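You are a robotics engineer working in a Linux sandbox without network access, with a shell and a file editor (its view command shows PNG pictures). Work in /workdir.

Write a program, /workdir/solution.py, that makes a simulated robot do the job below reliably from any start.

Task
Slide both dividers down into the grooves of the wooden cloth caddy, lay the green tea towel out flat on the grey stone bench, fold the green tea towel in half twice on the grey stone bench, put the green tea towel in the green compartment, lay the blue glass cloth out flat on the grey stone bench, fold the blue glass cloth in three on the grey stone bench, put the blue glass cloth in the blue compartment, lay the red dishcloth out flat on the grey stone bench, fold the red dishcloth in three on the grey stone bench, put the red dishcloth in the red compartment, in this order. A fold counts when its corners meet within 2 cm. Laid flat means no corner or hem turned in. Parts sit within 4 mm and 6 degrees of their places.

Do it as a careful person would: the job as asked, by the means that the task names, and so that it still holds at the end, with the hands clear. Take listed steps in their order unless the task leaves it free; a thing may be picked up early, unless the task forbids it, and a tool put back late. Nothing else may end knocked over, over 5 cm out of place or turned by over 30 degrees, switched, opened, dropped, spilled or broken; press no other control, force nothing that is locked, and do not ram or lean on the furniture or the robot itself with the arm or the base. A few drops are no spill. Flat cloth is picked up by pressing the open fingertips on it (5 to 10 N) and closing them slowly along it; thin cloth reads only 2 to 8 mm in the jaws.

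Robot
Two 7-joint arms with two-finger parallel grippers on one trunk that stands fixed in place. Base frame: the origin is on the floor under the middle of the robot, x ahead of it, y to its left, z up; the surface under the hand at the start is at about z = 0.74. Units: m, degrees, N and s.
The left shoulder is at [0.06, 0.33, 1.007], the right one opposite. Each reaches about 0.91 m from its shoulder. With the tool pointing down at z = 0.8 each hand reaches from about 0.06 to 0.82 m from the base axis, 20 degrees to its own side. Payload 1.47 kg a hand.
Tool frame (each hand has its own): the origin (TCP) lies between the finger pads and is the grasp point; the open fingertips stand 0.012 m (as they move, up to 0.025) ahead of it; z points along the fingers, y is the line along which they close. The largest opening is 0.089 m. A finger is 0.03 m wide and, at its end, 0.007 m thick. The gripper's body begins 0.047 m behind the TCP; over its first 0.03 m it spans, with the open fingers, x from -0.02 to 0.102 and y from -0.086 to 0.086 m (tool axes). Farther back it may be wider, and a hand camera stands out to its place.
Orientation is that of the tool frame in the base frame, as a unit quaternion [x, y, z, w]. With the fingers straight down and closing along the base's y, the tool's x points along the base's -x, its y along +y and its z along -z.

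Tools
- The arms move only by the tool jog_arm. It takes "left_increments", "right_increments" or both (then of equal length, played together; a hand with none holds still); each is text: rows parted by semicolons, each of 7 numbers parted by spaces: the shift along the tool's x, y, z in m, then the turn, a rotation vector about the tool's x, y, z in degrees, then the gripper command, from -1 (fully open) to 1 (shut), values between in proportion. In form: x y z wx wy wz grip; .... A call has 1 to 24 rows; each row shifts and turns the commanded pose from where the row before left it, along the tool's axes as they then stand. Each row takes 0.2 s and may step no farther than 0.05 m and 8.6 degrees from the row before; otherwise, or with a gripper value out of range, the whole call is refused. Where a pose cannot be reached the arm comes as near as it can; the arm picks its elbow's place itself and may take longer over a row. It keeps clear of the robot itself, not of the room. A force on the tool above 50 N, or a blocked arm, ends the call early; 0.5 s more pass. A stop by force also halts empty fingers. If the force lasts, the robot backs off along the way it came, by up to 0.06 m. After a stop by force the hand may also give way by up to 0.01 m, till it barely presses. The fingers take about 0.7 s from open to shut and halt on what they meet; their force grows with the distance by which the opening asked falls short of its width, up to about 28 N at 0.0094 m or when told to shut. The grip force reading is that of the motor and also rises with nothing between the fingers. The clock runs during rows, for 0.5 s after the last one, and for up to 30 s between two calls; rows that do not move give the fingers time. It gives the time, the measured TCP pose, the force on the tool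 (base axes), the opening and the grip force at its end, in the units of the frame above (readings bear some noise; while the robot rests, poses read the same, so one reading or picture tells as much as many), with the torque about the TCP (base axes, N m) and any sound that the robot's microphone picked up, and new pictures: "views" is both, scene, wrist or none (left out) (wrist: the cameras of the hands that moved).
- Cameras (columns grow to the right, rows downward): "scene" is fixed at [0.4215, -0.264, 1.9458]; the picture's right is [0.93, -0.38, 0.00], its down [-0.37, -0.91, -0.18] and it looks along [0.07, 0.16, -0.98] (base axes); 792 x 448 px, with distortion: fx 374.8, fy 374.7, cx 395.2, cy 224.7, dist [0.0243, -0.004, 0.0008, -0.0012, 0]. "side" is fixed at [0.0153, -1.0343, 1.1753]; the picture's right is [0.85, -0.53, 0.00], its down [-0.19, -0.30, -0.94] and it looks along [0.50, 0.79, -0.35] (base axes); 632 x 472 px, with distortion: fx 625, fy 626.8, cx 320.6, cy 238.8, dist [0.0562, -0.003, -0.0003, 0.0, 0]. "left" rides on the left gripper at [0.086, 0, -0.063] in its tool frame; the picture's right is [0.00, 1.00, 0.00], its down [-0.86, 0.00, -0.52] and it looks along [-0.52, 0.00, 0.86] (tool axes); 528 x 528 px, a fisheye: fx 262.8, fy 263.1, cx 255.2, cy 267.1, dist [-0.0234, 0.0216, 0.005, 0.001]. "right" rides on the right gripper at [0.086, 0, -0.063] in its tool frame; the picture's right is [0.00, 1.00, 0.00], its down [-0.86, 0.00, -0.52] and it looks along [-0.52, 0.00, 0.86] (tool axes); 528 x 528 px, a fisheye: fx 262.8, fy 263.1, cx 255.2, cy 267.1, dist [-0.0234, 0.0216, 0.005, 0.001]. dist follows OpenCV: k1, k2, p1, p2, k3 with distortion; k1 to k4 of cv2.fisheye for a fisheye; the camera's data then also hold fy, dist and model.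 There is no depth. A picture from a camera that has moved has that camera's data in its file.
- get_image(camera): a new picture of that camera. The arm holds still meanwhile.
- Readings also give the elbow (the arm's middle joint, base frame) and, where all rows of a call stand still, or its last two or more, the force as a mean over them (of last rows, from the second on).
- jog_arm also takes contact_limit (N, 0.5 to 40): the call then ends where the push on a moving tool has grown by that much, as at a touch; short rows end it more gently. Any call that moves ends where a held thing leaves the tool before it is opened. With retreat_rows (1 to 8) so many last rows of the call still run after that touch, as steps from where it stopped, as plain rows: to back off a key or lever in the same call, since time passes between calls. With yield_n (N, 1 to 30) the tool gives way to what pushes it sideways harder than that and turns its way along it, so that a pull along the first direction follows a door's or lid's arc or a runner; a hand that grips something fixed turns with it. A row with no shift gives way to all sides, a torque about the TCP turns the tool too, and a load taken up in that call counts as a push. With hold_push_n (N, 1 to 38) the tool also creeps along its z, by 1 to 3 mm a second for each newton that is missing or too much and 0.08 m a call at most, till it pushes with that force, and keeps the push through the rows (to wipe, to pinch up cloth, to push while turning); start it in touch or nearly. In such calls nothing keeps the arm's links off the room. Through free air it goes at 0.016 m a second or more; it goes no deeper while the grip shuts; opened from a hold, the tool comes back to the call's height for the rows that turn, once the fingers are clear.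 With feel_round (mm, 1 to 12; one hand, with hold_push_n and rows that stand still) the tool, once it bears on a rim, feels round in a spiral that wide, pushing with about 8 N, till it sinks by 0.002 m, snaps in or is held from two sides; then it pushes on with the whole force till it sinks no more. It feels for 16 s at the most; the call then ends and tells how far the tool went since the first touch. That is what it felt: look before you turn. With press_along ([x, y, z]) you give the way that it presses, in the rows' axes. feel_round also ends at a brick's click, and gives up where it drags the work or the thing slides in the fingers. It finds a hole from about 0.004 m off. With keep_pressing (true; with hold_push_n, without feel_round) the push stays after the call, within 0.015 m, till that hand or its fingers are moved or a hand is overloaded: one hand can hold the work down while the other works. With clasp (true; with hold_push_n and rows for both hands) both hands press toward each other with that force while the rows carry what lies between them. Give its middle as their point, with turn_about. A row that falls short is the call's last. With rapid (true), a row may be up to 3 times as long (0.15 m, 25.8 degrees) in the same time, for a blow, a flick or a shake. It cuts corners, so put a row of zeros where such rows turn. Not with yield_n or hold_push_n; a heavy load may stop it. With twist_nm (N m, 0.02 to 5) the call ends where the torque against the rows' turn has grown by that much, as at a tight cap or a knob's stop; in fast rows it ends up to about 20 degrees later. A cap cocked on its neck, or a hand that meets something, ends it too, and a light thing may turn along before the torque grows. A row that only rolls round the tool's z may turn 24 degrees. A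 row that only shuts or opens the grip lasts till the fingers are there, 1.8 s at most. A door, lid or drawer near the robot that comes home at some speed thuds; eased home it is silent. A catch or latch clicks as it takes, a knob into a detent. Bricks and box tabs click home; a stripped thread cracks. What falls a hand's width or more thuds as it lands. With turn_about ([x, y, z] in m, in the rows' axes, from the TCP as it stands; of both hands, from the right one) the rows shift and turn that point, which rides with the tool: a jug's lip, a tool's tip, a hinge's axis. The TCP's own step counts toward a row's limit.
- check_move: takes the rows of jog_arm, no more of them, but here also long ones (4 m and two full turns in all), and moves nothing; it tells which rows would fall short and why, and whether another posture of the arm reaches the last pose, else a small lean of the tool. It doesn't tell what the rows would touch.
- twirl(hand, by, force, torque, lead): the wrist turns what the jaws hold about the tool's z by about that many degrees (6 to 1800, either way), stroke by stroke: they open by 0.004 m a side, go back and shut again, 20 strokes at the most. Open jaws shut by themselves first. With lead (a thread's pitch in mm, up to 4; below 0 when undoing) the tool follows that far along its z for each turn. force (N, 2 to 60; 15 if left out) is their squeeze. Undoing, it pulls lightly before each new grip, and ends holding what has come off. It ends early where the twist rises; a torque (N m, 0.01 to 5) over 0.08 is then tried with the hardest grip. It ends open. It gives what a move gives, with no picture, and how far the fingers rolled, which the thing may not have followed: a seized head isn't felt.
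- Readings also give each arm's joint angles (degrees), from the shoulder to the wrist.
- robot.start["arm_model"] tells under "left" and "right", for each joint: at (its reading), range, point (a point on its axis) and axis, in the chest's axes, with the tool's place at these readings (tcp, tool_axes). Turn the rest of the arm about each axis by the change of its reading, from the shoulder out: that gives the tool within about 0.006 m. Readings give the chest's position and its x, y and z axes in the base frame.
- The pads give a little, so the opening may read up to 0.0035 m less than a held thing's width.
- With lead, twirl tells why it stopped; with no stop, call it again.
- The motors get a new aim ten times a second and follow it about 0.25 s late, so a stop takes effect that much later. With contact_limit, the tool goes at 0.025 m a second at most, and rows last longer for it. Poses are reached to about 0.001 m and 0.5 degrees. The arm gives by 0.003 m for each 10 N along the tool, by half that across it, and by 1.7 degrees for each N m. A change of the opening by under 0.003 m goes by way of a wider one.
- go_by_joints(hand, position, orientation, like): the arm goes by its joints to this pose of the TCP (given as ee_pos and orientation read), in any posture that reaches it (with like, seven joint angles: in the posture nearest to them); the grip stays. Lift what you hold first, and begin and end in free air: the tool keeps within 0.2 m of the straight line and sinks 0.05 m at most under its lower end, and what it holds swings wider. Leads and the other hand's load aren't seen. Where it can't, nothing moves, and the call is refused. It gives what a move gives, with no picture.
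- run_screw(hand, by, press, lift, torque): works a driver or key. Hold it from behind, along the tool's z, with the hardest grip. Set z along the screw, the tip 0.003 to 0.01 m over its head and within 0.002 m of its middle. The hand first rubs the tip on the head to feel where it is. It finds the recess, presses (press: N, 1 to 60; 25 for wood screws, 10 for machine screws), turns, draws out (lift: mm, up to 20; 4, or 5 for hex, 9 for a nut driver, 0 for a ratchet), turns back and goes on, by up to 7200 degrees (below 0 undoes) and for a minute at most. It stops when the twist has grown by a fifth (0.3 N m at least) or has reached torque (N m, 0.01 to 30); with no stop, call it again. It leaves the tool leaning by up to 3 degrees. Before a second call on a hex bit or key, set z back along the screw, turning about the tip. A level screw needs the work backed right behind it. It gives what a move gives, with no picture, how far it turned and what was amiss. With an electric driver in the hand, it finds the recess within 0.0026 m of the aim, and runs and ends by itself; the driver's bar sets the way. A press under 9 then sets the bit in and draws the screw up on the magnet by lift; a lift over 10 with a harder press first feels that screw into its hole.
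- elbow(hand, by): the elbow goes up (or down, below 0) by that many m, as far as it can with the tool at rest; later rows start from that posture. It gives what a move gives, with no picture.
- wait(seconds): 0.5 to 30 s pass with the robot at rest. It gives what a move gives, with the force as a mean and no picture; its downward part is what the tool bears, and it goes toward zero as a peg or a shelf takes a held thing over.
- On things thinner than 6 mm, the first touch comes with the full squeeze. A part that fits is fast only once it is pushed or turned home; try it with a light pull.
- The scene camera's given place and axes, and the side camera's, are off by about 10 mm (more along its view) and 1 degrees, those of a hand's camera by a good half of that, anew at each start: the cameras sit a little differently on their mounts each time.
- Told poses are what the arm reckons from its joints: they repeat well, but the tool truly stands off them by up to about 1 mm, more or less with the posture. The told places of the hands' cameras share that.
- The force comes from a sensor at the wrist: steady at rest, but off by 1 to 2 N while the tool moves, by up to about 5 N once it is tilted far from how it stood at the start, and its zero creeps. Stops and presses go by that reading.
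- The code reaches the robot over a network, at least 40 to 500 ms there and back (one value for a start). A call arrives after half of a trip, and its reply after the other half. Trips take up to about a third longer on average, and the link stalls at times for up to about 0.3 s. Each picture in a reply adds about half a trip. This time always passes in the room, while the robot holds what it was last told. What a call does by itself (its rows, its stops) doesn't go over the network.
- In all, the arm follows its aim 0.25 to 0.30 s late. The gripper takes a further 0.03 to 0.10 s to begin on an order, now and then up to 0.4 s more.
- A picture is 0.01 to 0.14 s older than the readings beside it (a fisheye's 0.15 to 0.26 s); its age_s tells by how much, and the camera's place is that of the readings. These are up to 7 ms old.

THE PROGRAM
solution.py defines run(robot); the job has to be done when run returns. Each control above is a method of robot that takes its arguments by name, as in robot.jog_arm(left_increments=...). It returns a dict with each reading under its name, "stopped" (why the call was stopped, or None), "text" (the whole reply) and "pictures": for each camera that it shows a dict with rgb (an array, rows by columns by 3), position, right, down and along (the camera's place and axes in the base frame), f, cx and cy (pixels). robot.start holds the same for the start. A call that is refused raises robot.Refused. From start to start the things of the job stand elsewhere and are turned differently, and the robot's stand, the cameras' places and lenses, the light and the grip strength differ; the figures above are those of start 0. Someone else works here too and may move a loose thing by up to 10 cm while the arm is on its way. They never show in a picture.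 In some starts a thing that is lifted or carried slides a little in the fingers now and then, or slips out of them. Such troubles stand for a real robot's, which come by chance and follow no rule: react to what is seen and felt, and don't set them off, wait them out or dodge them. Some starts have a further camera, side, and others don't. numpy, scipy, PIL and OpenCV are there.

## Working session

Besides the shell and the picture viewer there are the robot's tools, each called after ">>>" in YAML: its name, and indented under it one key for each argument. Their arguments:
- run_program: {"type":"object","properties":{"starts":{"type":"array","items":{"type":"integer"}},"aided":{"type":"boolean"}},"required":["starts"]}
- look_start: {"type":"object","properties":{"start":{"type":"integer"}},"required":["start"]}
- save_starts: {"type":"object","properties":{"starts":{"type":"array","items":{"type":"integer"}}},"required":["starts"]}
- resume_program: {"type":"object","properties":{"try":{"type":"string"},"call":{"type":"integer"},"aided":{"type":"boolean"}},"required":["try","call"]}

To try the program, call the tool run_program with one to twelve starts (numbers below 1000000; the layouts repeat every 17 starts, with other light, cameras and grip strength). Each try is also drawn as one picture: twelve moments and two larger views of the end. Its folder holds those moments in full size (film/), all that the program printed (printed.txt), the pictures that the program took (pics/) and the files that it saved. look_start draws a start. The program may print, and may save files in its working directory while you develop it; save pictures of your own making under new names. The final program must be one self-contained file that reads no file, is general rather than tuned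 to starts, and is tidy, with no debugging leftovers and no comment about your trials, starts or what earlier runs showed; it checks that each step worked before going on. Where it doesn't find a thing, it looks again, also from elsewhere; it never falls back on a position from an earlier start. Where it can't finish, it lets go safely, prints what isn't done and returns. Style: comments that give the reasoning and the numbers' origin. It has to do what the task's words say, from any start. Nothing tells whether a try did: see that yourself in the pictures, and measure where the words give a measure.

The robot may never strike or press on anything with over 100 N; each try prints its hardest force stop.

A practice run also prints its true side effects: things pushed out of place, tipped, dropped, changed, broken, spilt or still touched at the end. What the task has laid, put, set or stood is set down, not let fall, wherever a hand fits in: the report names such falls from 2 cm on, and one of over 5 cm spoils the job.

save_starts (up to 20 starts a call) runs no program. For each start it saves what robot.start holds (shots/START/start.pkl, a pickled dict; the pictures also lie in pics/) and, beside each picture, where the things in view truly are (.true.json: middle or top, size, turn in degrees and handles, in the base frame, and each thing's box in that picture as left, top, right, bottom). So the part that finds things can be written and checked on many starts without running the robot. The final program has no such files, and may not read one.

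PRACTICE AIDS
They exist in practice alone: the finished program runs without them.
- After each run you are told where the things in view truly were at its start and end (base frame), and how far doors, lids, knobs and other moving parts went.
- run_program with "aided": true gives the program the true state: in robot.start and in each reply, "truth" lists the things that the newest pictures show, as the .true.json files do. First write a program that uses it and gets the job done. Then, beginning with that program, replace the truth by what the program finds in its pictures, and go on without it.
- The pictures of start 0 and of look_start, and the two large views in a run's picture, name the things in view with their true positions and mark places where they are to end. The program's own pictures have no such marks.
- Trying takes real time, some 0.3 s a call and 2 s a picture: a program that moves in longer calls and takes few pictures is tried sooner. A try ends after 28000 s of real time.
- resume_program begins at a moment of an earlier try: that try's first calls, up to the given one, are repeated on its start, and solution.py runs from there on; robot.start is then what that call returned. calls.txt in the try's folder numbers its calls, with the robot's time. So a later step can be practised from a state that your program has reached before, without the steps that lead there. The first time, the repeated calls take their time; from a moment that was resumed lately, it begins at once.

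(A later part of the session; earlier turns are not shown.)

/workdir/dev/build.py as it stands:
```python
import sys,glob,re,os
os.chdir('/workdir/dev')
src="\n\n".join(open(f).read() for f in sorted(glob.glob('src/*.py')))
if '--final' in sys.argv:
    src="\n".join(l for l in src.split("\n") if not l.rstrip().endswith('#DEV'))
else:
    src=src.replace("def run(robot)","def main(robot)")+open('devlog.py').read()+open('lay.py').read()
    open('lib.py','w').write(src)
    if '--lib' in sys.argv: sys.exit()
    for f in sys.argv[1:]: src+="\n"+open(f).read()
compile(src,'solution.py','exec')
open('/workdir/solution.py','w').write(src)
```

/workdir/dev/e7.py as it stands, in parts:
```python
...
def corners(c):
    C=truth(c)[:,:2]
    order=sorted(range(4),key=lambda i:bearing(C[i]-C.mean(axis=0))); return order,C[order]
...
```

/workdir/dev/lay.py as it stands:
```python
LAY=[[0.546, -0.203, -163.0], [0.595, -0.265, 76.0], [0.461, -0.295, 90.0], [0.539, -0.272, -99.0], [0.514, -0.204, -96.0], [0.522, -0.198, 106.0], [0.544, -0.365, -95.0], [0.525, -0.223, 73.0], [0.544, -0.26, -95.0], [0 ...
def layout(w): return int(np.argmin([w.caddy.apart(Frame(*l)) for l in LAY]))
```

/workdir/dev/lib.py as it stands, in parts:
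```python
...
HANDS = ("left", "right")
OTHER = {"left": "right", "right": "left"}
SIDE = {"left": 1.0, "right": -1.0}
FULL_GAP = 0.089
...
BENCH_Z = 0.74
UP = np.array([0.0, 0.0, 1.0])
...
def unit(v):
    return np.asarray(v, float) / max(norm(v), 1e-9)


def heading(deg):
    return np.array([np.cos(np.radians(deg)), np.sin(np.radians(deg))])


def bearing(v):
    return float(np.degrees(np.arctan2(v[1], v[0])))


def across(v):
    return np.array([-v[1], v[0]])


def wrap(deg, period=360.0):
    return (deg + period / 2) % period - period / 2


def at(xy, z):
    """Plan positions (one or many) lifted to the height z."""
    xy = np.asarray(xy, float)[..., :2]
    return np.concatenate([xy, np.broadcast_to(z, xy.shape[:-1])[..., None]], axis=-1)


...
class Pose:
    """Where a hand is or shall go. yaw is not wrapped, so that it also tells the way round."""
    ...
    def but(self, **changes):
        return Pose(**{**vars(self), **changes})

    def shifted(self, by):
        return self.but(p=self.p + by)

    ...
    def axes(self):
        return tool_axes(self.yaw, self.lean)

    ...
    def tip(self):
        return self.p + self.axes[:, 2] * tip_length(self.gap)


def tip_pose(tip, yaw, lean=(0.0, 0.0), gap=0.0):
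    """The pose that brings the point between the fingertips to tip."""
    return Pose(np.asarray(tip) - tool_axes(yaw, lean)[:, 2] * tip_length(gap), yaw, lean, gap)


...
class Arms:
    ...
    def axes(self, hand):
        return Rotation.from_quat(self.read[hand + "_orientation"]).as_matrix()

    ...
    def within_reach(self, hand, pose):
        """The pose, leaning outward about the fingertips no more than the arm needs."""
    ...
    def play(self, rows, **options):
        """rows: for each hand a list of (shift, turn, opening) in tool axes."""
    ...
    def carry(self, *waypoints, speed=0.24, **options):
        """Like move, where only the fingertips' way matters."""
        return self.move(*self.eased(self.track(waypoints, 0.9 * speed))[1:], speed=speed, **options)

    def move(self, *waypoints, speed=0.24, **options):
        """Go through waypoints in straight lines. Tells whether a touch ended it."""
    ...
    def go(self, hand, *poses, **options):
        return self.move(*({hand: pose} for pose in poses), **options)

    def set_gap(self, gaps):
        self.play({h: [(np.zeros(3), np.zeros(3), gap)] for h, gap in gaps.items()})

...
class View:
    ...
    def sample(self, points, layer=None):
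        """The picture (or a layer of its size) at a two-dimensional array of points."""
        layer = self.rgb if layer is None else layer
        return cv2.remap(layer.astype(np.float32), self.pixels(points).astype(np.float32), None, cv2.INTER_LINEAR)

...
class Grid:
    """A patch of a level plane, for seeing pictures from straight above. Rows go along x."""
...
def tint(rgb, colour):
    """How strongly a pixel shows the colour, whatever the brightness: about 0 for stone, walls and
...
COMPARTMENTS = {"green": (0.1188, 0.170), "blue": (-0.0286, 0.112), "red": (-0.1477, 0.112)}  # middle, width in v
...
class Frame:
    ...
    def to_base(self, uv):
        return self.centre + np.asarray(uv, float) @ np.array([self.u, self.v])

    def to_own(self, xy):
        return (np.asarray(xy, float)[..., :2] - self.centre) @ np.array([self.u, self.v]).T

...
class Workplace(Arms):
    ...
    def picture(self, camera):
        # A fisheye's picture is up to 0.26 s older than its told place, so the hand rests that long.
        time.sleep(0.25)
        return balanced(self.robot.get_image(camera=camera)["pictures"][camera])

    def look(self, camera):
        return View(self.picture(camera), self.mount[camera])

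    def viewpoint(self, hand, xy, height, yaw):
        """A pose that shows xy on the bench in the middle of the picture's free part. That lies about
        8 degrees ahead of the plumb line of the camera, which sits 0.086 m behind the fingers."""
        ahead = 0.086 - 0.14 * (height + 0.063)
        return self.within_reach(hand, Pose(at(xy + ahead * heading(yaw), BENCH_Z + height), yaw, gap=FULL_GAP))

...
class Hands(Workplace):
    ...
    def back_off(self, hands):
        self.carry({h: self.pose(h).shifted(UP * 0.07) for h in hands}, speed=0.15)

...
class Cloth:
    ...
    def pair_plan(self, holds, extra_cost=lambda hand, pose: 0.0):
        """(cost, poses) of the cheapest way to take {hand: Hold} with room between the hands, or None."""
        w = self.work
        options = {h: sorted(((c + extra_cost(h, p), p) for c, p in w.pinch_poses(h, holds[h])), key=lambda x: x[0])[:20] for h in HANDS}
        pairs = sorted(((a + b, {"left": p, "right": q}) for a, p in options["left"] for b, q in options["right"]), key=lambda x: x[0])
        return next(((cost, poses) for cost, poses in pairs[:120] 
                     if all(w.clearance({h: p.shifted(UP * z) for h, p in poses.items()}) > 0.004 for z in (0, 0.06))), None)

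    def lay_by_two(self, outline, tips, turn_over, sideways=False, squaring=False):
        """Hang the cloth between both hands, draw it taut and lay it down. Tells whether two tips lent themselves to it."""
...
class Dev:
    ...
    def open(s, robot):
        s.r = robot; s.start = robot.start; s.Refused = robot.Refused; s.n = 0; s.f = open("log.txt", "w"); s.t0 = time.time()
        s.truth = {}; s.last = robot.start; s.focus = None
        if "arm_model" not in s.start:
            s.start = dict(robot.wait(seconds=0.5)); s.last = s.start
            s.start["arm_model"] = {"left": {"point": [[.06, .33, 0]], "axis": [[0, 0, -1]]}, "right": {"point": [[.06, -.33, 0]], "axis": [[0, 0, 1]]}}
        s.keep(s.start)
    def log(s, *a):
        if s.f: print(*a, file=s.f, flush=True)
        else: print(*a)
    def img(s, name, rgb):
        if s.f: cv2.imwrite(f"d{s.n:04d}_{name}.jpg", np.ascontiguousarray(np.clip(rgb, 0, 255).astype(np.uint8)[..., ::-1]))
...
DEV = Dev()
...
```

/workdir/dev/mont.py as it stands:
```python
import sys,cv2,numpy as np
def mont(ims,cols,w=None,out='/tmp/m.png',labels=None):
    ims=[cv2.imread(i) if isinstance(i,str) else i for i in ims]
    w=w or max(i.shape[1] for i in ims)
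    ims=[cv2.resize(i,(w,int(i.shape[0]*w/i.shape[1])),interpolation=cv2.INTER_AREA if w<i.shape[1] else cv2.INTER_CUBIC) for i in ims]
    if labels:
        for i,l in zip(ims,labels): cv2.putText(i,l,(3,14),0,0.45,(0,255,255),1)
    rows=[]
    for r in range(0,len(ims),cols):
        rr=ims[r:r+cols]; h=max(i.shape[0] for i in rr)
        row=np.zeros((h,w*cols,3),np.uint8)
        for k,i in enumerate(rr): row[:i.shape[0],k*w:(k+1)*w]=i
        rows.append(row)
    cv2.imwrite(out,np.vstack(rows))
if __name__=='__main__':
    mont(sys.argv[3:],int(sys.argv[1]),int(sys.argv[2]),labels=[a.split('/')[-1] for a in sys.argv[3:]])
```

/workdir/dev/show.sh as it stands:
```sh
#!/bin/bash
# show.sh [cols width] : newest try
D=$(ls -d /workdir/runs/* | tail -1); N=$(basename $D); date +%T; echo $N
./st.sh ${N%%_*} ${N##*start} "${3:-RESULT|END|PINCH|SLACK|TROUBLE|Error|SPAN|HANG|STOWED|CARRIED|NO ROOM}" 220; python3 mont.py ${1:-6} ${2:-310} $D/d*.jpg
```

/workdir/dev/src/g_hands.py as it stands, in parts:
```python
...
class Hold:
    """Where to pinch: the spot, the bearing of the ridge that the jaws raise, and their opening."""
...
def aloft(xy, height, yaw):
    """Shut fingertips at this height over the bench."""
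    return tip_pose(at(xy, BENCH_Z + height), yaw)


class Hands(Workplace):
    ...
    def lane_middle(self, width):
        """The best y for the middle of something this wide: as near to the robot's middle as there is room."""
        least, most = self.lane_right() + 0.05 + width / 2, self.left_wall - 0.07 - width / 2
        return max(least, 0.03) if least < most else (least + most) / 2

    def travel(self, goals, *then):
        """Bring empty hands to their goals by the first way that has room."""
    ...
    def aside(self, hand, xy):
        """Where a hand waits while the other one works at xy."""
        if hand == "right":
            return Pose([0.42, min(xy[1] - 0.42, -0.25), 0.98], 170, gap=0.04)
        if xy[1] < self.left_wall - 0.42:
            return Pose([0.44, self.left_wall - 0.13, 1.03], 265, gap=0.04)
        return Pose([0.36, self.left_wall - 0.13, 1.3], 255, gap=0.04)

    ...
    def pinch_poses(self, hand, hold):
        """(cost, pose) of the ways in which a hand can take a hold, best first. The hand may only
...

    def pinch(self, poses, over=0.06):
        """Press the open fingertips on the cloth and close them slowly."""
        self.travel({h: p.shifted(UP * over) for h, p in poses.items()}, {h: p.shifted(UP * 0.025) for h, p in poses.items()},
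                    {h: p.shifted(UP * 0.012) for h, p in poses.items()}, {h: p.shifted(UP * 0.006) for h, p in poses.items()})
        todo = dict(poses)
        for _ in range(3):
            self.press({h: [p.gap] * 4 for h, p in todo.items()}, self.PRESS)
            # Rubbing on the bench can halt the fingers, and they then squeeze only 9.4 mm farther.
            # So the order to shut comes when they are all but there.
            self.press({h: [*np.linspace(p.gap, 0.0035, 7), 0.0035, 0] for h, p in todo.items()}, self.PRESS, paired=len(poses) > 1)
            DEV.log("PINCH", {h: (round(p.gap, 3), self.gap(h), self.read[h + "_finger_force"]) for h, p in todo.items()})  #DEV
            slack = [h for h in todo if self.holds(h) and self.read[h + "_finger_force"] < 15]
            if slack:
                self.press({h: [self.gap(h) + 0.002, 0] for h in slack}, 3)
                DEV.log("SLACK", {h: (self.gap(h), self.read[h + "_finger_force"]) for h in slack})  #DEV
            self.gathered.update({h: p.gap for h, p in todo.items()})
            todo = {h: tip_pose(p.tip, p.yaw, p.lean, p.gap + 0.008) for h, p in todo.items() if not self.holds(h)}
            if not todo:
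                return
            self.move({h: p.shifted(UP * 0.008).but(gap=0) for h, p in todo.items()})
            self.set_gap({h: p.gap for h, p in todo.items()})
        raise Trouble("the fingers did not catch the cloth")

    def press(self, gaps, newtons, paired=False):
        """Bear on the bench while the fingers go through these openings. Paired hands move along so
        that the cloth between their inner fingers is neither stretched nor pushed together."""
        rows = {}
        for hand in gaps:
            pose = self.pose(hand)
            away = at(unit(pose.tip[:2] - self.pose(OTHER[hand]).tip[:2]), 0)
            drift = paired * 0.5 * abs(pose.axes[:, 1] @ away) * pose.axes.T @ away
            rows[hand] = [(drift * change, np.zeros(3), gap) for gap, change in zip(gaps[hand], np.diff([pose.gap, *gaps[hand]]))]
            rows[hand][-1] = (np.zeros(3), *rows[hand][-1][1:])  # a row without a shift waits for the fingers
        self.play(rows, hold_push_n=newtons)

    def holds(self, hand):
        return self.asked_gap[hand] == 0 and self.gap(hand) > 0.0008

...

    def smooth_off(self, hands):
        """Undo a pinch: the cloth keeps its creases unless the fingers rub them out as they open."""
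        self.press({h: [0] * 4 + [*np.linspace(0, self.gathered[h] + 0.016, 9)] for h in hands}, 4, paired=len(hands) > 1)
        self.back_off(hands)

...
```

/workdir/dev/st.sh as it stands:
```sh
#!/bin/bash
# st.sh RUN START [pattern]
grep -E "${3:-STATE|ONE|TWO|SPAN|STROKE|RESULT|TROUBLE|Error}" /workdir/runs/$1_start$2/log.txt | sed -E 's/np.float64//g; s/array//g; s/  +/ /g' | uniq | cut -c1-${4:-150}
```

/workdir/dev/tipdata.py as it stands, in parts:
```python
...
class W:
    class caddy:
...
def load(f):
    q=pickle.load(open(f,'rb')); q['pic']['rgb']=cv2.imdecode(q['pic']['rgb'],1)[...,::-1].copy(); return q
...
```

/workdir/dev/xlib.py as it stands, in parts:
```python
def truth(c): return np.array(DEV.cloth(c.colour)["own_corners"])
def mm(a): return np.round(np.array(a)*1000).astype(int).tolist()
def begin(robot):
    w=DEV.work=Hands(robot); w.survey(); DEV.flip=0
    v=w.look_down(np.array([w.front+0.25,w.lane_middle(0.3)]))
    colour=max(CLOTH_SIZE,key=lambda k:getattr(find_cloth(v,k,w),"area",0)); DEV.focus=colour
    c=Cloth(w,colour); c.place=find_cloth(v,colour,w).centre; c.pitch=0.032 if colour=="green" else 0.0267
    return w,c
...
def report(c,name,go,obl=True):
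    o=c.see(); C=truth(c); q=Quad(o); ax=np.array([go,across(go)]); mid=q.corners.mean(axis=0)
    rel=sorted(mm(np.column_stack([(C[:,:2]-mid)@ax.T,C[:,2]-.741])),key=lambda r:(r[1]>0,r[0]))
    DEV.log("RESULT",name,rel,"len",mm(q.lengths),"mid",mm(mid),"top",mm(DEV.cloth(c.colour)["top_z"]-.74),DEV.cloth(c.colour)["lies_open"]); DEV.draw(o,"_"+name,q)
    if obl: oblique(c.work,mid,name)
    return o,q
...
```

>>> resume_program:
  try: "009_start38"
  call: 97
  aided: true

```text
start 38: the program ran to its end; ended at 364 s after 61 calls; force stops 0; side effects: none; picture: runs/015_start38/film.png
truly, at the start (base frame, m): wooden cloth caddy middle [0.514, -0.204, 0.765], turned -96.0 degrees; caddy divider middle [0.445, -0.486, 0.766], turned -17.0 degrees; caddy divider middle [0.433, -0.528, 0.766], turned -17.0 degrees; green tea towel middle [0.715, 0.341, 0.763], its own corners [[0.653, 0.382, 0.741], [0.676, 0.249, 0.741], [0.753, 0.361, 0.803], [0.711, 0.457, 0.742]], 23% lying open; grey stone bench top [0.512, -0.35, 0.74], turned -90.0 degrees; green compartment top [0.632, -0.216, 0.745], turned -96.0 degrees; blue glass cloth middle [0.307, 0.288, 0.757], its own corners [[0.381, 0.331, 0.741], [0.399, 0.271, 0.756], [0.244, 0.196, 0.741], [0.3, 0.298, 0.792]], 30% lying open; blue compartment top [0.485, -0.201, 0.745], turned -96.0 degrees; red dishcloth middle [0.468, 0.406, 0.755], its own corners [[0.479, 0.438, 0.741], [0.536, 0.312, 0.747], [0.415, 0.351, 0.753], [0.451, 0.535, 0.741]], 37% lying open; red compartment top [0.367, -0.189, 0.745], turned -96.0 degrees
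truly, at the end (base frame, m): wooden cloth caddy middle [0.514, -0.204, 0.765], turned -96.0 degrees; caddy divider middle [0.445, -0.486, 0.766], turned -17.0 degrees; caddy divider middle [0.433, -0.528, 0.766], turned -17.0 degrees; green tea towel middle [0.45, -1.02, 0.759], its own corners [[0.4, -0.924, 0.741], [0.396, -1.021, 0.756], [0.396, -0.989, 0.745], [0.408, -1.0, 0.741]], 20% lying open; grey stone bench top [0.512, -0.35, 0.74], turned -90.0 degrees; green compartment top [0.632, -0.216, 0.745], turned -96.0 degrees; blue glass cloth middle [0.387, -0.778, 0.758], its own corners [[0.418, -0.783, 0.741], [0.459, -0.817, 0.747], [0.426, -0.849, 0.747], [0.366, -0.728, 0.741]], 25% lying open; blue compartment top [0.485, -0.201, 0.745], turned -96.0 degrees; red dishcloth middle [0.374, -0.189, 0.763], its own corners [[0.347, -0.164, 0.746], [0.407, -0.145, 0.746], [0.395, -0.181, 0.747], [0.325, -0.198, 0.746]], 23% lying open; red compartment top [0.367, -0.189, 0.745], turned -96.0 degrees; pink tray middle [0.439, -0.507, 0.749], turned -107.0 degrees
```

```bash
cd /workdir/dev; ./show.sh 4 400
```

```text
13:06:48
015_start38
RESULT flat [[-114, -124, 0], [119, -118, 0], [-130, 105, 5], [105, 120, 12]] len [237, 240, 231, 225] mid [376, 136] top 13 0.93
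PINCH {'left': (0.04, 0.0024, 28.2), 'right': (0.04, 0.0021, 28.0)}
HANG [[25, 102, 2], [-31, 108, -183], [18, -85, -216], [20, -107, -1]] F [[0.4, 0.1, -0.5], [-0.2, -0.3, -0.1]] lean [[-0.0, -3.0], [-0.0, 3.0]] 165
RESULT one [[-79, -119, 1], [-28, -96, 0], [-83, 119, 1], [34, 90, 0]] len [139, 239, 167, 241] mid [452, 147] top 26 0.62
PINCH {'left': (0.04, 0.0032, 27.8), 'right': (0.04, 0.0046, 2.9)}
SLACK {'right': (0.0024, 26.8)}
HANG [[-49, 93, -121], [-31, 85, -31], [-3, -106, -92], [-33, -129, -55]] F [[0.4, 0.5, -0.3], [0.3, -0.3, -0.2]] lean [[-0.0, 0.0], [-0.0, -0.0]] 181
RESULT two [[-30, -113, 5], [68, -113, 0], [-36, 77, 2], [9, 106, 0]] len [131, 247, 76, 212] mid [466, 154] top 32 0.4
PINCH {'right': (0.05, 0.0109, 27.9)}
CARRIED [[-36, 14, -123], [23, 69, -120], [34, 0, -143], [-15, -65, -134]]
STOWED [[-22, -23, 1], [-48, 35, 1], [-10, 27, 2], [14, -41, 1]]
```

View /tmp/m.png

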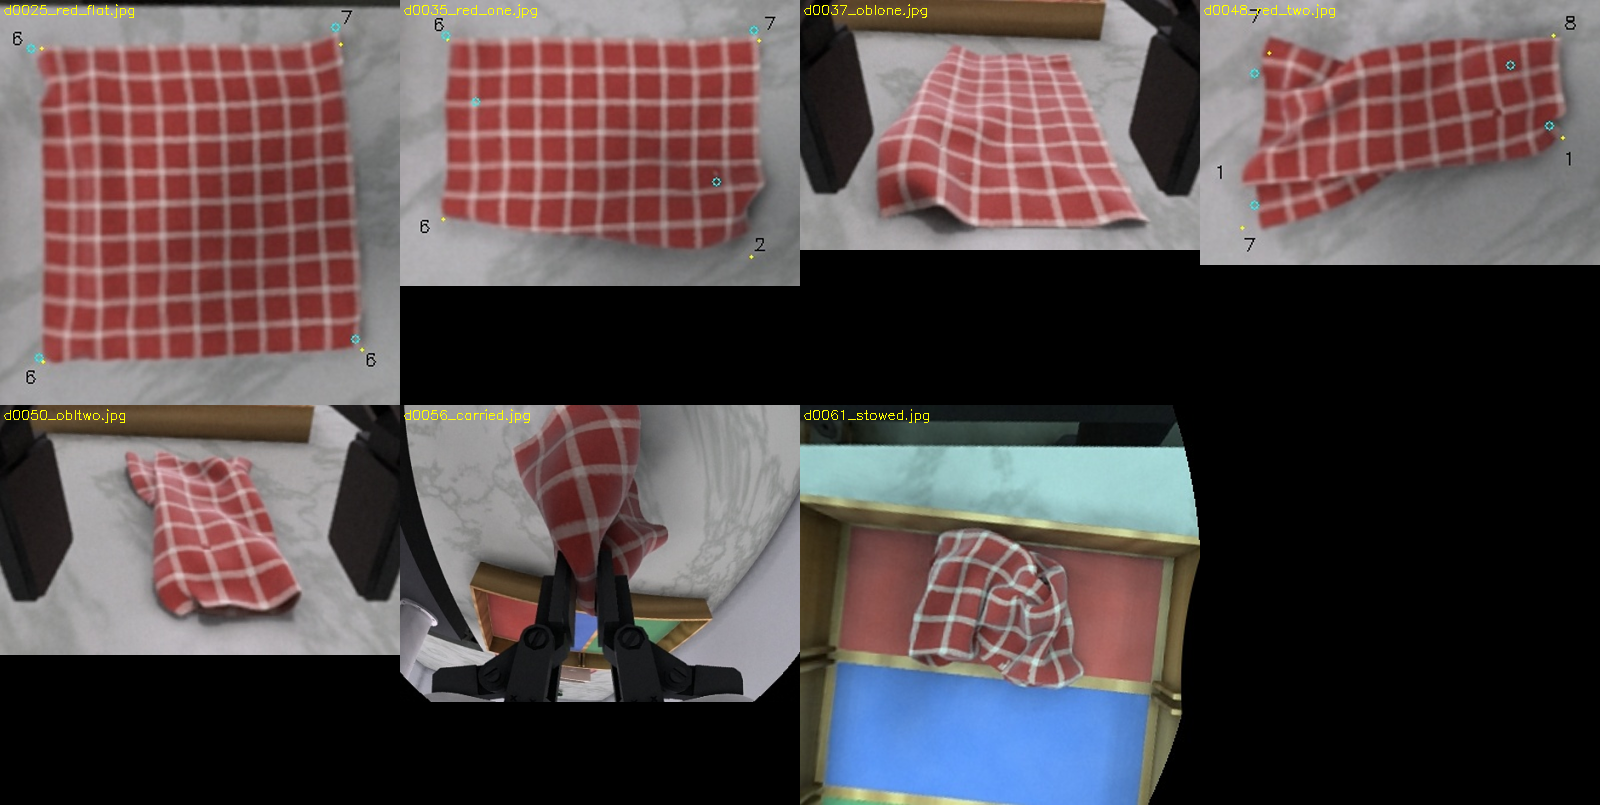

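```bash
cd /workdir/dev
python3 - <<'E'
p='src/g_hands.py'; s=open(p).read()
a=s.index("    def press(self"); b=s.index("    def holds(self")
s=s[:a]+'''    def press(self, gaps, newtons, still=None):
        """Bear on the bench while the fingers go through these openings. The hands move along so that
        the cloth stays still on one side of them: toward the other hand, or in the plan direction still."""
        rows = {}
        for hand in gaps:
            pose = self.pose(hand)
            side = at(unit(self.pose(OTHER[hand]).tip[:2] - pose.tip[:2]) * (len(gaps) - 1) if still is None else still, 0)
            drift = -0.5 * abs(pose.axes[:, 1] @ side) * pose.axes.T @ side
            rows[hand] = [(drift * change, np.zeros(3), gap) for gap, change in zip(gaps[hand], np.diff([pose.gap, *gaps[hand]]))]
            rows[hand][-1] = (np.zeros(3), *rows[hand][-1][1:])  # a row without a shift waits for the fingers
        self.play(rows, hold_push_n=newtons)

'''+s[b:]
s=s.replace("def pinch(self, poses, over=0.06):","def pinch(self, poses, still=None, over=0.06):").replace("self.PRESS, paired=len(poses) > 1)","self.PRESS, still)")
s=s.replace("def smooth_off(self, hands):","def smooth_off(self, hands, still=None):").replace("4, paired=len(hands) > 1)","4, still)")
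open(p,'w').write(s)
E
cat >> xlib.py <<'E'
def lay_off(w,hands,go):
    w.move({h:w.pose(h).but(gap=0.02).shifted(UP*0.006) for h in hands}); w.set_gap({h:0.02 for h in hands})
    w.carry({h:w.pose(h).shifted(at(0.03*go,0.012)) for h in hands},{h:w.pose(h).shifted(at(0.03*go,0.08)) for h in hands},speed=0.12)
def crease_fold(c,R,L,go,f,gap=0.05,inset=0.018,lean=35,more=0.0,top=1.0):
    w=c.work; al=unit(L-R); poses=c.pair_plan({"right":Hold(R+inset*al,bearing(al),gap,0),"left":Hold(L-inset*al,bearing(al),gap,0)})[1]
    w.pinch(poses,go); now={h:w.pose(h) for h in HANDS}; r=f-gap/2; way=[]
    for k in np.linspace(0,1,11)[1:]:
        a=k*np.pi; way.append({h:tip_pose(at(q.tip[:2]+go*(r+more/2)*(1-np.cos(a)),BENCH_Z+0.003+k*0.009+top*r*np.sin(a)),q.yaw,q.lean-go*lean*k) for h,q in now.items()})
    w.carry(*way,speed=0.1); DEV.log("END",[(round(now[h].yaw),now[h].lean.round(),w.pose(h).lean.round()) for h in HANDS]); DEV.img("held",w.picture("left")["rgb"][100:450,60:470]*1.25)
    lay_off(w,HANDS,go); c.place=(R+L)/2+go*f*1.5
def stow_end(c,q,gap=0.05,inset=0.04):
    w=c.work; k=int(q.lengths.argmax()); centre=q.corners.mean(axis=0); out=unit(q.sides[k]-q.sides[k-2]); out=-out*np.sign(out@[0.5,1]); length=(q.lengths[k]+q.lengths[k-2])/2
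    spot=centre+out*(length/2-inset); pose=w.pinch_poses("right",Hold(spot,bearing(out)+90,gap,0))[0][1]
    w.travel({"left":w.aside("left",centre)}); w.pinch({"right":pose},-out); hang=length-inset-gap/2; tip=w.pose("right").tip[:2]
    w.carry(*({"right":aloft(tip-out*hang*0.7*(1-np.cos(a)),0.003+(hang+0.02)*np.sin(a),pose.yaw)} for a in np.linspace(0,np.pi/2,6)[1:]),speed=0.12)
    goal=w.caddy.to_base([0,COMPARTMENTS[c.colour][0]]); turn=wrap(w.caddy.yaw-bearing(out),180); yaw=pose.yaw+turn; d=heading(bearing(out)+turn)
    s=goal-d*0.122; e=goal+d*(hang-length/2+0.008)
    w.carry({"right":aloft(w.pose("right").tip,hang+0.08,pose.yaw)},{"right":aloft(s,hang+0.08,yaw)},speed=0.12); w.picture("scene"); C=truth(c)-w.pose("right").tip
    DEV.log("CARRIED",mm(hang),mm(np.column_stack([C[:,:2]@d,C[:,:2]@across(d),C[:,2]])))
    w.travel({"left":w.within_reach("left",Pose(at(s+[-0.05,0.22],0.9),280,gap=FULL_GAP))}); DEV.img("carried",w.picture("left")["rgb"][:330,60:470]*1.25); w.travel({"left":w.aside("left",s)})
    w.carry({"right":aloft(s,hang+0.015,yaw)},*({"right":aloft(s+(e-s)*np.sin(a)**1.3,0.014+(hang-0.009)*max(np.cos(a),0)**1.3,yaw)} for a in np.linspace(0,np.pi/2,9)[1:]),speed=0.1); w.smooth_off(["right"],-d)
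    w.go("right",w.viewpoint("right",goal,0.2,yaw)); v=w.look("right"); g=Grid(goal-[0.1,0.17],goal+[0.1,0.17],0.75,0.001); DEV.img("stowed",1.25*v.sample(g.points))
    DEV.log("STOWED",mm(np.column_stack([w.caddy.to_own(truth(c))-[0,COMPARTMENTS[c.colour][0]],truth(c)[:,2]-.745])))
E
cat > x3.py <<'E'
def main(robot):
    w,c=begin(robot); y=w.lane_middle(0.24); X=heading(0)
    o,q=report(c,"flat",X,False); w.front+=0.07; c.lay_by_two(o,[q.tips[0],q.tips[3]],False); w.front-=0.07
    o,q=report(c,"flat",X,False); NR,FR,FL,NL=q.corners
    crease_fold(c,NR+(FR-NR)*2/3,NL+(FL-NL)*2/3,unit(NR-FR+NL-FL),0.08); o,q=report(c,"z",X)
    stow_end(c,q)
E
python3 build.py xlib.py x3.py
```

```text
(no output)
```

>>> resume_program:
  try: "009_start38"
  call: 97
  aided: true

```text
start 38: the program ran to its end; ended at 349 s after 58 calls; force stops 0; side effects: none; picture: runs/016_start38/film.png
truly, at the start (base frame, m): wooden cloth caddy middle [0.514, -0.204, 0.765], turned -96.0 degrees; caddy divider middle [0.445, -0.486, 0.766], turned -17.0 degrees; caddy divider middle [0.433, -0.528, 0.766], turned -17.0 degrees; green tea towel middle [0.715, 0.341, 0.763], its own corners [[0.653, 0.382, 0.741], [0.676, 0.249, 0.741], [0.753, 0.361, 0.803], [0.711, 0.457, 0.742]], 23% lying open; grey stone bench top [0.512, -0.35, 0.74], turned -90.0 degrees; green compartment top [0.632, -0.216, 0.745], turned -96.0 degrees; blue glass cloth middle [0.307, 0.288, 0.757], its own corners [[0.381, 0.331, 0.741], [0.399, 0.271, 0.756], [0.244, 0.196, 0.741], [0.3, 0.298, 0.792]], 30% lying open; blue compartment top [0.485, -0.201, 0.745], turned -96.0 degrees; red dishcloth middle [0.468, 0.406, 0.755], its own corners [[0.479, 0.438, 0.741],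 [0.536, 0.312, 0.747], [0.415, 0.351, 0.753], [0.451, 0.535, 0.741]], 37% lying open; red compartment top [0.367, -0.189, 0.745], turned -96.0 degrees
truly, at the end (base frame, m): wooden cloth caddy middle [0.514, -0.204, 0.765], turned -96.0 degrees; caddy divider middle [0.445, -0.486, 0.766], turned -17.0 degrees; caddy divider middle [0.433, -0.528, 0.766], turned -17.0 degrees; green tea towel middle [0.45, -1.02, 0.759], its own corners [[0.4, -0.924, 0.741], [0.396, -1.021, 0.756], [0.396, -0.989, 0.745], [0.408, -1.0, 0.741]], 20% lying open; grey stone bench top [0.512, -0.35, 0.74], turned -90.0 degrees; green compartment top [0.632, -0.216, 0.745], turned -96.0 degrees; blue glass cloth middle [0.387, -0.778, 0.758], its own corners [[0.418, -0.783, 0.741], [0.459, -0.817, 0.747], [0.426, -0.849, 0.747], [0.366, -0.728, 0.741]], 25% lying open; blue compartment top [0.485, -0.201, 0.745], turned -96.0 degrees; red dishcloth middle [0.365, -0.195, 0.754], its own corners [[0.335, -0.082, 0.746], [0.388, -0.083, 0.77], [0.409, -0.292, 0.749], [0.334, -0.294, 0.746]], 32% lying open; red compartment top [0.367, -0.189, 0.745], turned -96.0 degrees; pink tray middle [0.439, -0.507, 0.749], turned -107.0 degrees
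```

```bash
cd /workdir/dev; ./show.sh 4 400
```

```text
13:12:08
016_start38
RESULT flat [[-115, -124, 0], [118, -118, 0], [-131, 105, 5], [104, 120, 12]] len [236, 240, 230, 225] mid [377, 136] top 13 0.93
RESULT flat [[-115, -124, 0], [118, -118, 0], [-131, 105, 5], [104, 120, 12]] len [236, 240, 231, 225] mid [377, 136] top 13 0.93
PINCH {'left': (0.05, 0.0024, 22.3), 'right': (0.05, 0.0032, 4.4)}
SLACK {'right': (0.0024, 27.8)}
END [(272, ([0., 0.]), ([ 6., 26.])), (272, ([0., 0.]), ([38., 4.]))]
RESULT z [[-41, -122, 0], [50, -117, 1], [-53, 116, 1], [43, 113, 15]] len [101, 232, 96, 242] mid [297, 132] top 27 0.42
PINCH {'right': (0.05, 0.0066, 13.4)}
SLACK {'right': (0.0063, 17.0)}
CARRIED 172 [[-8, -43, -180], [-44, 20, -167], [26, 48, 11], [38, -24, -20]]
STOWED [[-102, -44, 1], [-107, 9, 25], [98, 52, 4], [109, -22, 1]]
```

View /tmp/m.png

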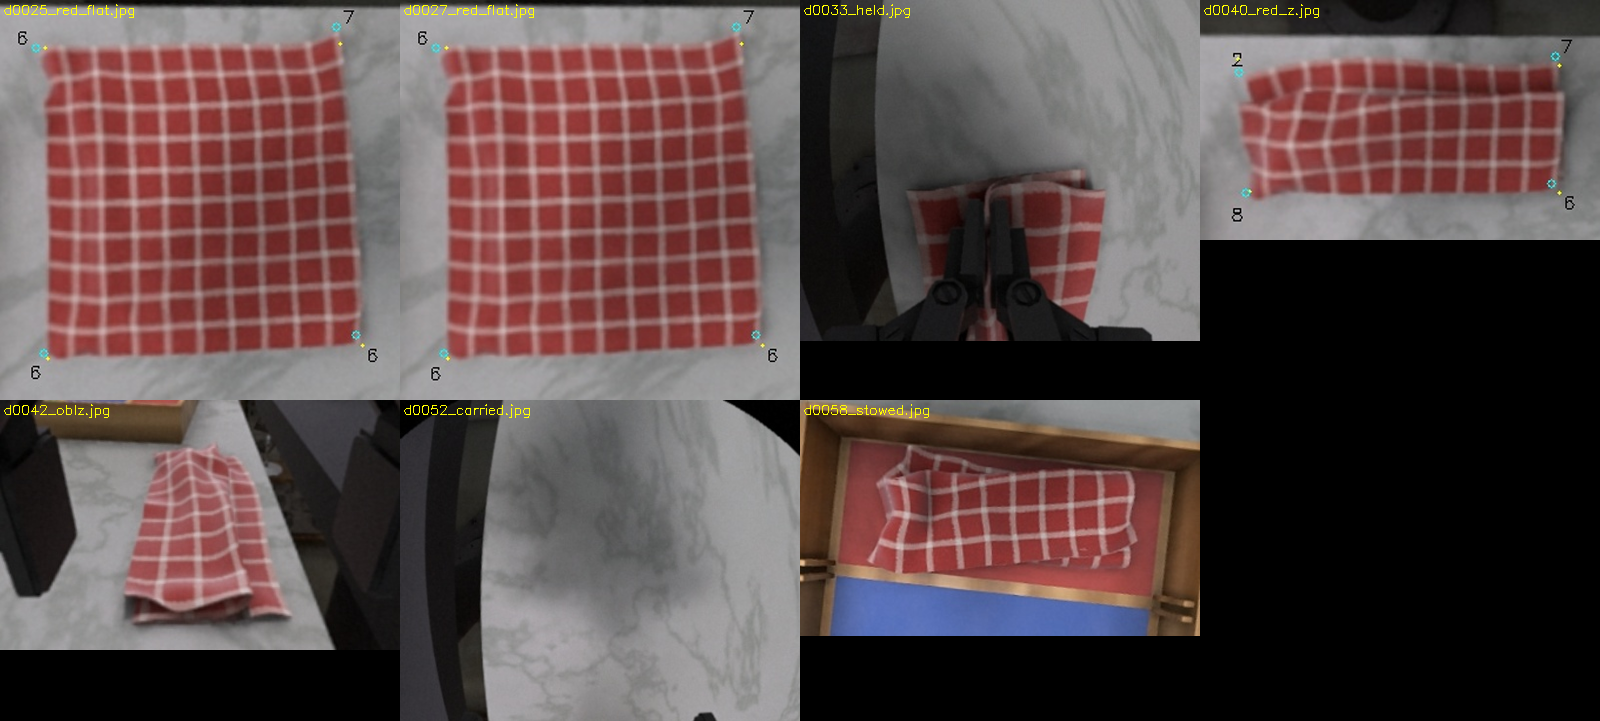

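```bash
cd /workdir/dev
cat >> xlib.py <<'E'
def extent(c,hand,go,ahead=0.035):
    "how far the cloth reaches from the shut fingers, along go and against it"
    w=c.work; v=w.look(hand); p=w.pose(hand); s=np.arange(-0.22,0.22,0.001); t=np.arange(ahead-0.01,ahead+0.012,0.001)
    pts=at(p.tip[:2]+s[:,None,None]*go+t[None,:,None]*heading(p.yaw),BENCH_Z+0.002); on=np.flatnonzero((tint(v.sample(pts),c.colour)>0.16).mean(axis=1)>0.4)
    return s[on.max()],-s[on.min()]
def z_fold(c,R,L,go,gap=0.045,inset=0.018,top=0.5,want=0.08):
    w=c.work; al=unit(L-R); poses=c.pair_plan({"right":Hold(R+inset*al,bearing(al),gap,0),"left":Hold(L-inset*al,bearing(al),gap,0)},lambda h,p:5*(heading(p.yaw)@al*SIDE[h]>0))[1]
    w.pinch(poses,go); now={h:w.pose(h) for h in HANDS}; ex={h:extent(c,h,go) for h in HANDS}; DEV.log("END extent",[mm(ex[h]) for h in HANDS]); way=[]
    for k in np.linspace(0,1,11)[1:]:
        a=k*np.pi; way.append({h:tip_pose(at(q.tip[:2]+go*(sum(ex[h])-want)*(1-np.cos(a))/2,BENCH_Z+0.003+k*0.009+top*0.115*np.sin(a)),q.yaw,q.lean) for h,q in now.items()})
    w.carry(*way,speed=0.1); lay_off(w,HANDS,go); c.place=(R+L)/2+go*0.12
def axis_of(q):
    k=int(q.lengths.argmax()); out=unit(q.sides[k]-q.sides[k-2]); return q.corners.mean(axis=0),-out*np.sign(out@[0.5,1]),(q.lengths[k]+q.lengths[k-2])/2,(q.lengths[k-1]+q.lengths[k-3])/2
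def iron(c,q,n=7,newtons=15):
    w=c.work; centre,out,length,width=axis_of(q); w.travel({"left":w.aside("left",centre)})
    for i,t in enumerate(np.linspace(-1,1,n)*(length/2-0.018)):
        p=w.pinch_poses("right",Hold(centre+t*out,bearing(out),width-0.022,0))[0][1] if i==0 else p.shifted(at(out*(length-0.036)/(n-1),0))
        if i==0: w.travel({"right":p.shifted(UP*0.06)})
        w.go("right",p.shifted(UP*0.025),p.shifted(UP*0.008)); w.press({"right":[p.gap]*5},newtons); w.go("right",p.shifted(UP*0.025))
    w.back_off(["right"])
def hop(c,q,gap=0.045,inset=0.04,along=False,goal=None):
    w=c.work; centre,out,length,width=axis_of(q)
    spot=centre+out*(length/2-inset); pose=w.pinch_poses("right",Hold(spot,bearing(out)+90*(not along),gap,0))[0][1]
    w.travel({"left":w.aside("left",centre)}); w.pinch({"right":pose},-out); hang=length-inset-(0.03 if along else gap/2); tip=w.pose("right").tip[:2]
    w.carry(*({"right":aloft(tip-out*hang*0.7*(1-np.cos(a)),0.003+(hang+0.02)*np.sin(a),pose.yaw)} for a in np.linspace(0,np.pi/2,6)[1:]),speed=0.12)
    goal=centre if goal is None else goal; yaw=pose.yaw; d=out; s=goal-d*0.122; e=goal+d*(length/2-inset-0.015*(not along))
    w.carry({"right":aloft(w.pose("right").tip,hang+0.08,pose.yaw)},{"right":aloft(s,hang+0.08,yaw)},speed=0.12); w.picture("scene"); C=truth(c)-w.pose("right").tip
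    DEV.log("CARRIED",mm(hang),mm(np.column_stack([C[:,:2]@d,C[:,:2]@across(d),C[:,2]])))
    w.carry({"right":aloft(s,hang+0.015,yaw)},*({"right":aloft(s+(e-s)*np.sin(a)**1.3,0.009+(hang-0.009)*max(np.cos(a),0)**1.3,yaw)} for a in np.linspace(0,np.pi/2,9)[1:]),speed=0.1); w.smooth_off(["right"],-d); c.place=goal
E
cat > x4.py <<'E'
def main(robot):
    w,c=begin(robot); y=w.lane_middle(0.24); X=heading(0)
    o,q=report(c,"flat",X,False); NR,FR,FL,NL=q.corners; go=-unit(NR-FR+NL-FL)
    z_fold(c,NR+(FR-NR)/3,NL+(FL-NL)/3,go); o,q=report(c,"z",go)
    iron(c,q); o,q=report(c,"iron",go)
    for k in range(3): hop(c,q); o,q=report(c,"hop",go)
E
python3 build.py xlib.py x4.py
```

```text
(no output)
```

>>> resume_program:
  try: "013_start58"
  call: 144
  aided: true

```text
start 58: the program ran to its end; ended at 475 s after 45 calls; force stops 0; side effects: none; picture: runs/017_start58/film.png
truly, at the start (base frame, m): wooden cloth caddy middle [0.525, -0.223, 0.765], turned 73.0 degrees; caddy divider middle [0.42, -0.539, 0.766], turned -5.0 degrees; caddy divider middle [0.416, -0.583, 0.766], turned -5.0 degrees; green tea towel middle [0.716, 0.271, 0.763], its own corners [[0.631, 0.304, 0.741], [0.667, 0.175, 0.745], [0.755, 0.291, 0.757], [0.718, 0.426, 0.742]], 26% lying open; grey stone bench top [0.512, -0.4, 0.74], turned -90.0 degrees; green compartment top [0.411, -0.189, 0.745], turned 73.0 degrees; blue glass cloth middle [0.299, 0.246, 0.764], its own corners [[0.349, 0.293, 0.741], [0.395, 0.249, 0.742], [0.252, 0.137, 0.746], [0.318, 0.241, 0.77]], 30% lying open; blue compartment top [0.552, -0.232, 0.745], turned 73.0 degrees; red dishcloth middle [0.479, 0.288, 0.757], its own corners [[0.489, 0.296, 0.741], [0.453, 0.258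, 0.741], [0.463, 0.356, 0.755], [0.538, 0.328, 0.741]], 21% lying open; red compartment top [0.666, -0.267, 0.745], turned 73.0 degrees
truly, at the end (base frame, m): wooden cloth caddy middle [0.525, -0.223, 0.765], turned 73.0 degrees; caddy divider middle [0.42, -0.539, 0.766], turned -5.0 degrees; caddy divider middle [0.416, -0.583, 0.766], turned -5.0 degrees; green tea towel middle [0.345, -0.789, 0.756], its own corners [[0.277, -0.743, 0.741], [0.302, -0.809, 0.75], [0.393, -0.817, 0.741], [0.308, -0.764, 0.741]], 19% lying open; grey stone bench top [0.512, -0.4, 0.74], turned -90.0 degrees; green compartment top [0.411, -0.189, 0.745], turned 73.0 degrees; blue glass cloth middle [0.524, 0.136, 0.744], its own corners [[0.492, 0.263, 0.75], [0.556, 0.254, 0.741], [0.566, 0.014, 0.749], [0.473, 0.024, 0.745]], 36% lying open; blue compartment top [0.552, -0.232, 0.745], turned 73.0 degrees; red dishcloth middle [0.336, -1.004, 0.757], its own corners [[0.393, -0.98, 0.741], [0.337, -1.031, 0.75], [0.352, -0.979, 0.769], [0.39, -0.965, 0.745]], 18% lying open; red compartment top [0.666, -0.267, 0.745], turned 73.0 degrees
   ~~~~^^^^^^^^^^^^^^^^^^^^^^^^^^^^^
  File "solution.py", line 273, in go
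    return self.move(*({hand: pose} for pose in poses), **options)
           ~~~~~~~~~^^^^^^^^^^^^^^^^^^^^^^^^^^^^^^^^^^^^^^^^^^^^^^
  File "solution.py", line 269, in move
    raise Trouble(stopped)
<run_path>.Trouble: stopped in row 1 (right hand): the held thing left the tool; the commanded pose is now the measured one
```

```bash
cd /workdir/dev; ./show.sh 4 400
```

```text
13:26:55
017_start58
RESULT flat [[-120, -108, 3], [111, -129, 7], [-114, 123, 5], [128, 112, 0]] len [226, 244, 242, 235] mid [437, 141] top 14 0.96
PINCH {'left': (0.045, 0.0036, 3.9), 'right': (0.045, 0.0029, 5.7)}
SLACK {'left': (0.0023, 27.7), 'right': (0.0023, 27.4)}
END extent [[146, 62], [134, 74]]
RESULT z [[-39, -115, 3], [56, -119, 8], [-34, 125, 18], [34, 122, 0]] len [93, 253, 72, 252] mid [518, 131] top 19 0.37
```

View /tmp/m.png

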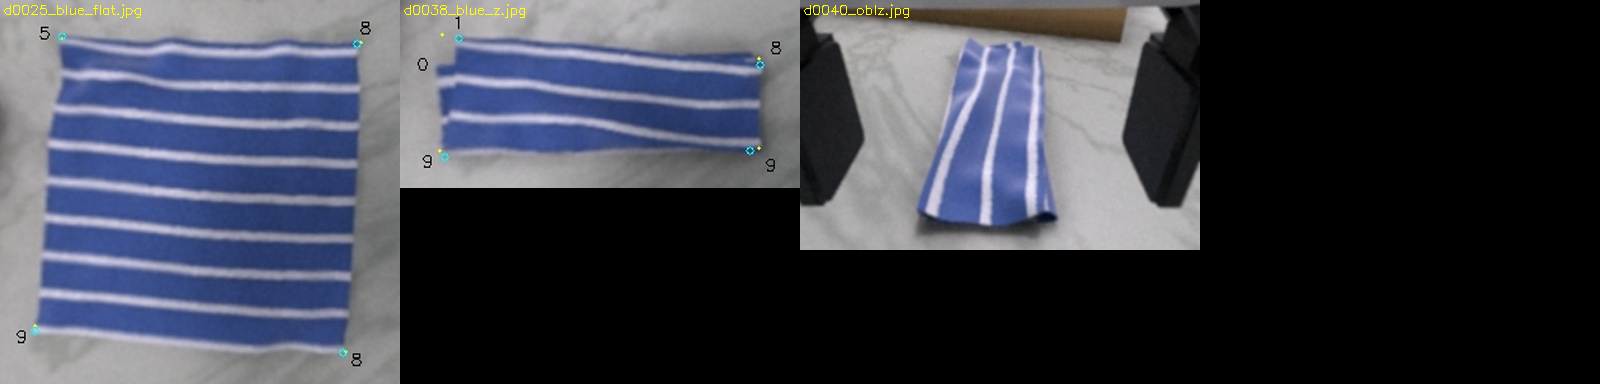

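```bash
cd /workdir/dev; grep -A2 "left the tool" ../runs/013_start*/log.txt | grep -v TROUBLE | grep -E "STOP|gap" | sed -E 's/.*start//; s/T \[[^]]*\]//; s/elb.*//; s/real.*STOP//' | cut -c1-150; ls ../runs/016_start38/p00{33,42}* ../runs/015_start38/p00{37,50,56}*; python3 - <<'E'
import pickle,cv2,numpy as np
from mont import mont
def L(f): return cv2.imdecode(pickle.load(open('/workdir/runs/'+f,'rb'))['pic']['rgb'],1)
ims=[L('016_start38/p0042_left.pkl')[270:380,170:350],L('015_start38/p0037_left.pkl')[260:385,150:355],L('015_start38/p0056_right.pkl')[130:330,150:400],L('016_start38/p0033_left.pkl')[260:400,160:390]]
mont(ims,2,800)
E
```

```text
53/log.txt:#250 jog_arm {'left_increments': 18, 'right_increments': 18}  stopped in row 18 (right hand): the held thing left the tool; the commanded p
53/log.txt-      l [0.3393, 0.1124, 1.0042] F [0.1, -0.3, -0.4]  gap 0.0031 28.2 
53/log.txt-      r [0.3386, -0.0525, 1.0004] F [-1.2, 1.0, 0.1]  gap 0.0 22.8 
53/log.txt-      r [0.3387, -0.0524, 1.0004] F [-1.2, 1.2, 0.2]  gap 0.04 0.2 
54/log.txt:#94 jog_arm {'left_increments': 19, 'right_increments': 19}  stopped in row 18 (right hand): the held thing left the tool; the commanded po
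54/log.txt-      l [0.6656, 0.2442, 1.025] F [0.2, -0.1, 0.6]  gap 0.0023 27.6 
54/log.txt-      r [0.6933, 0.0306, 1.0219] F [0.0, -0.2, 0.5]  gap 0.0 22.9 
54/log.txt-      r [0.6928, 0.0304, 1.0196] F [-0.3, -0.3, -0.6]  gap 0.0402 0.0 
54/log.txt:#175 jog_arm {'left_increments': 12, 'right_increments': 12}  stopped in row 3 (right hand): the held thing left the tool; the commanded po
54/log.txt-      l [0.517, 0.3281, 0.8053] F [0.6, 0.1, 3.5]  gap 0.0027 27.9 
54/log.txt-      r [0.5243, -0.0071, 0.804] F [-0.9, -0.2, 1.9]  gap 0.0 20.5 
54/log.txt-      r [0.5226, -0.0072, 0.7998] F [-0.2, -0.2, -0.2]  gap 0.0402 0.0 
60/log.txt:#119 jog_arm {'left_increments': 18, 'right_increments': 18}  stopped in row 17 (right hand): the held thing left the tool; the commanded p
60/log.txt-      l [0.6325, 0.2451, 1.0226] F [-0.1, -0.4, -1.7]  gap 0.0016 28.1 
60/log.txt-      r [0.6933, 0.0347, 1.0258] F [0.9, -0.7, 0.5]  gap 0.0 23.2 
60/log.txt-      r [0.6927, 0.0357, 1.0227] F [0.4, -0.1, 0.0]  gap 0.04 0.1 
../runs/015_start38/p0037_left.pkl
../runs/015_start38/p0050_left.pkl
../runs/015_start38/p0056_right.pkl
../runs/016_start38/p0033_left.pkl
../runs/016_start38/p0042_left.pkl
```

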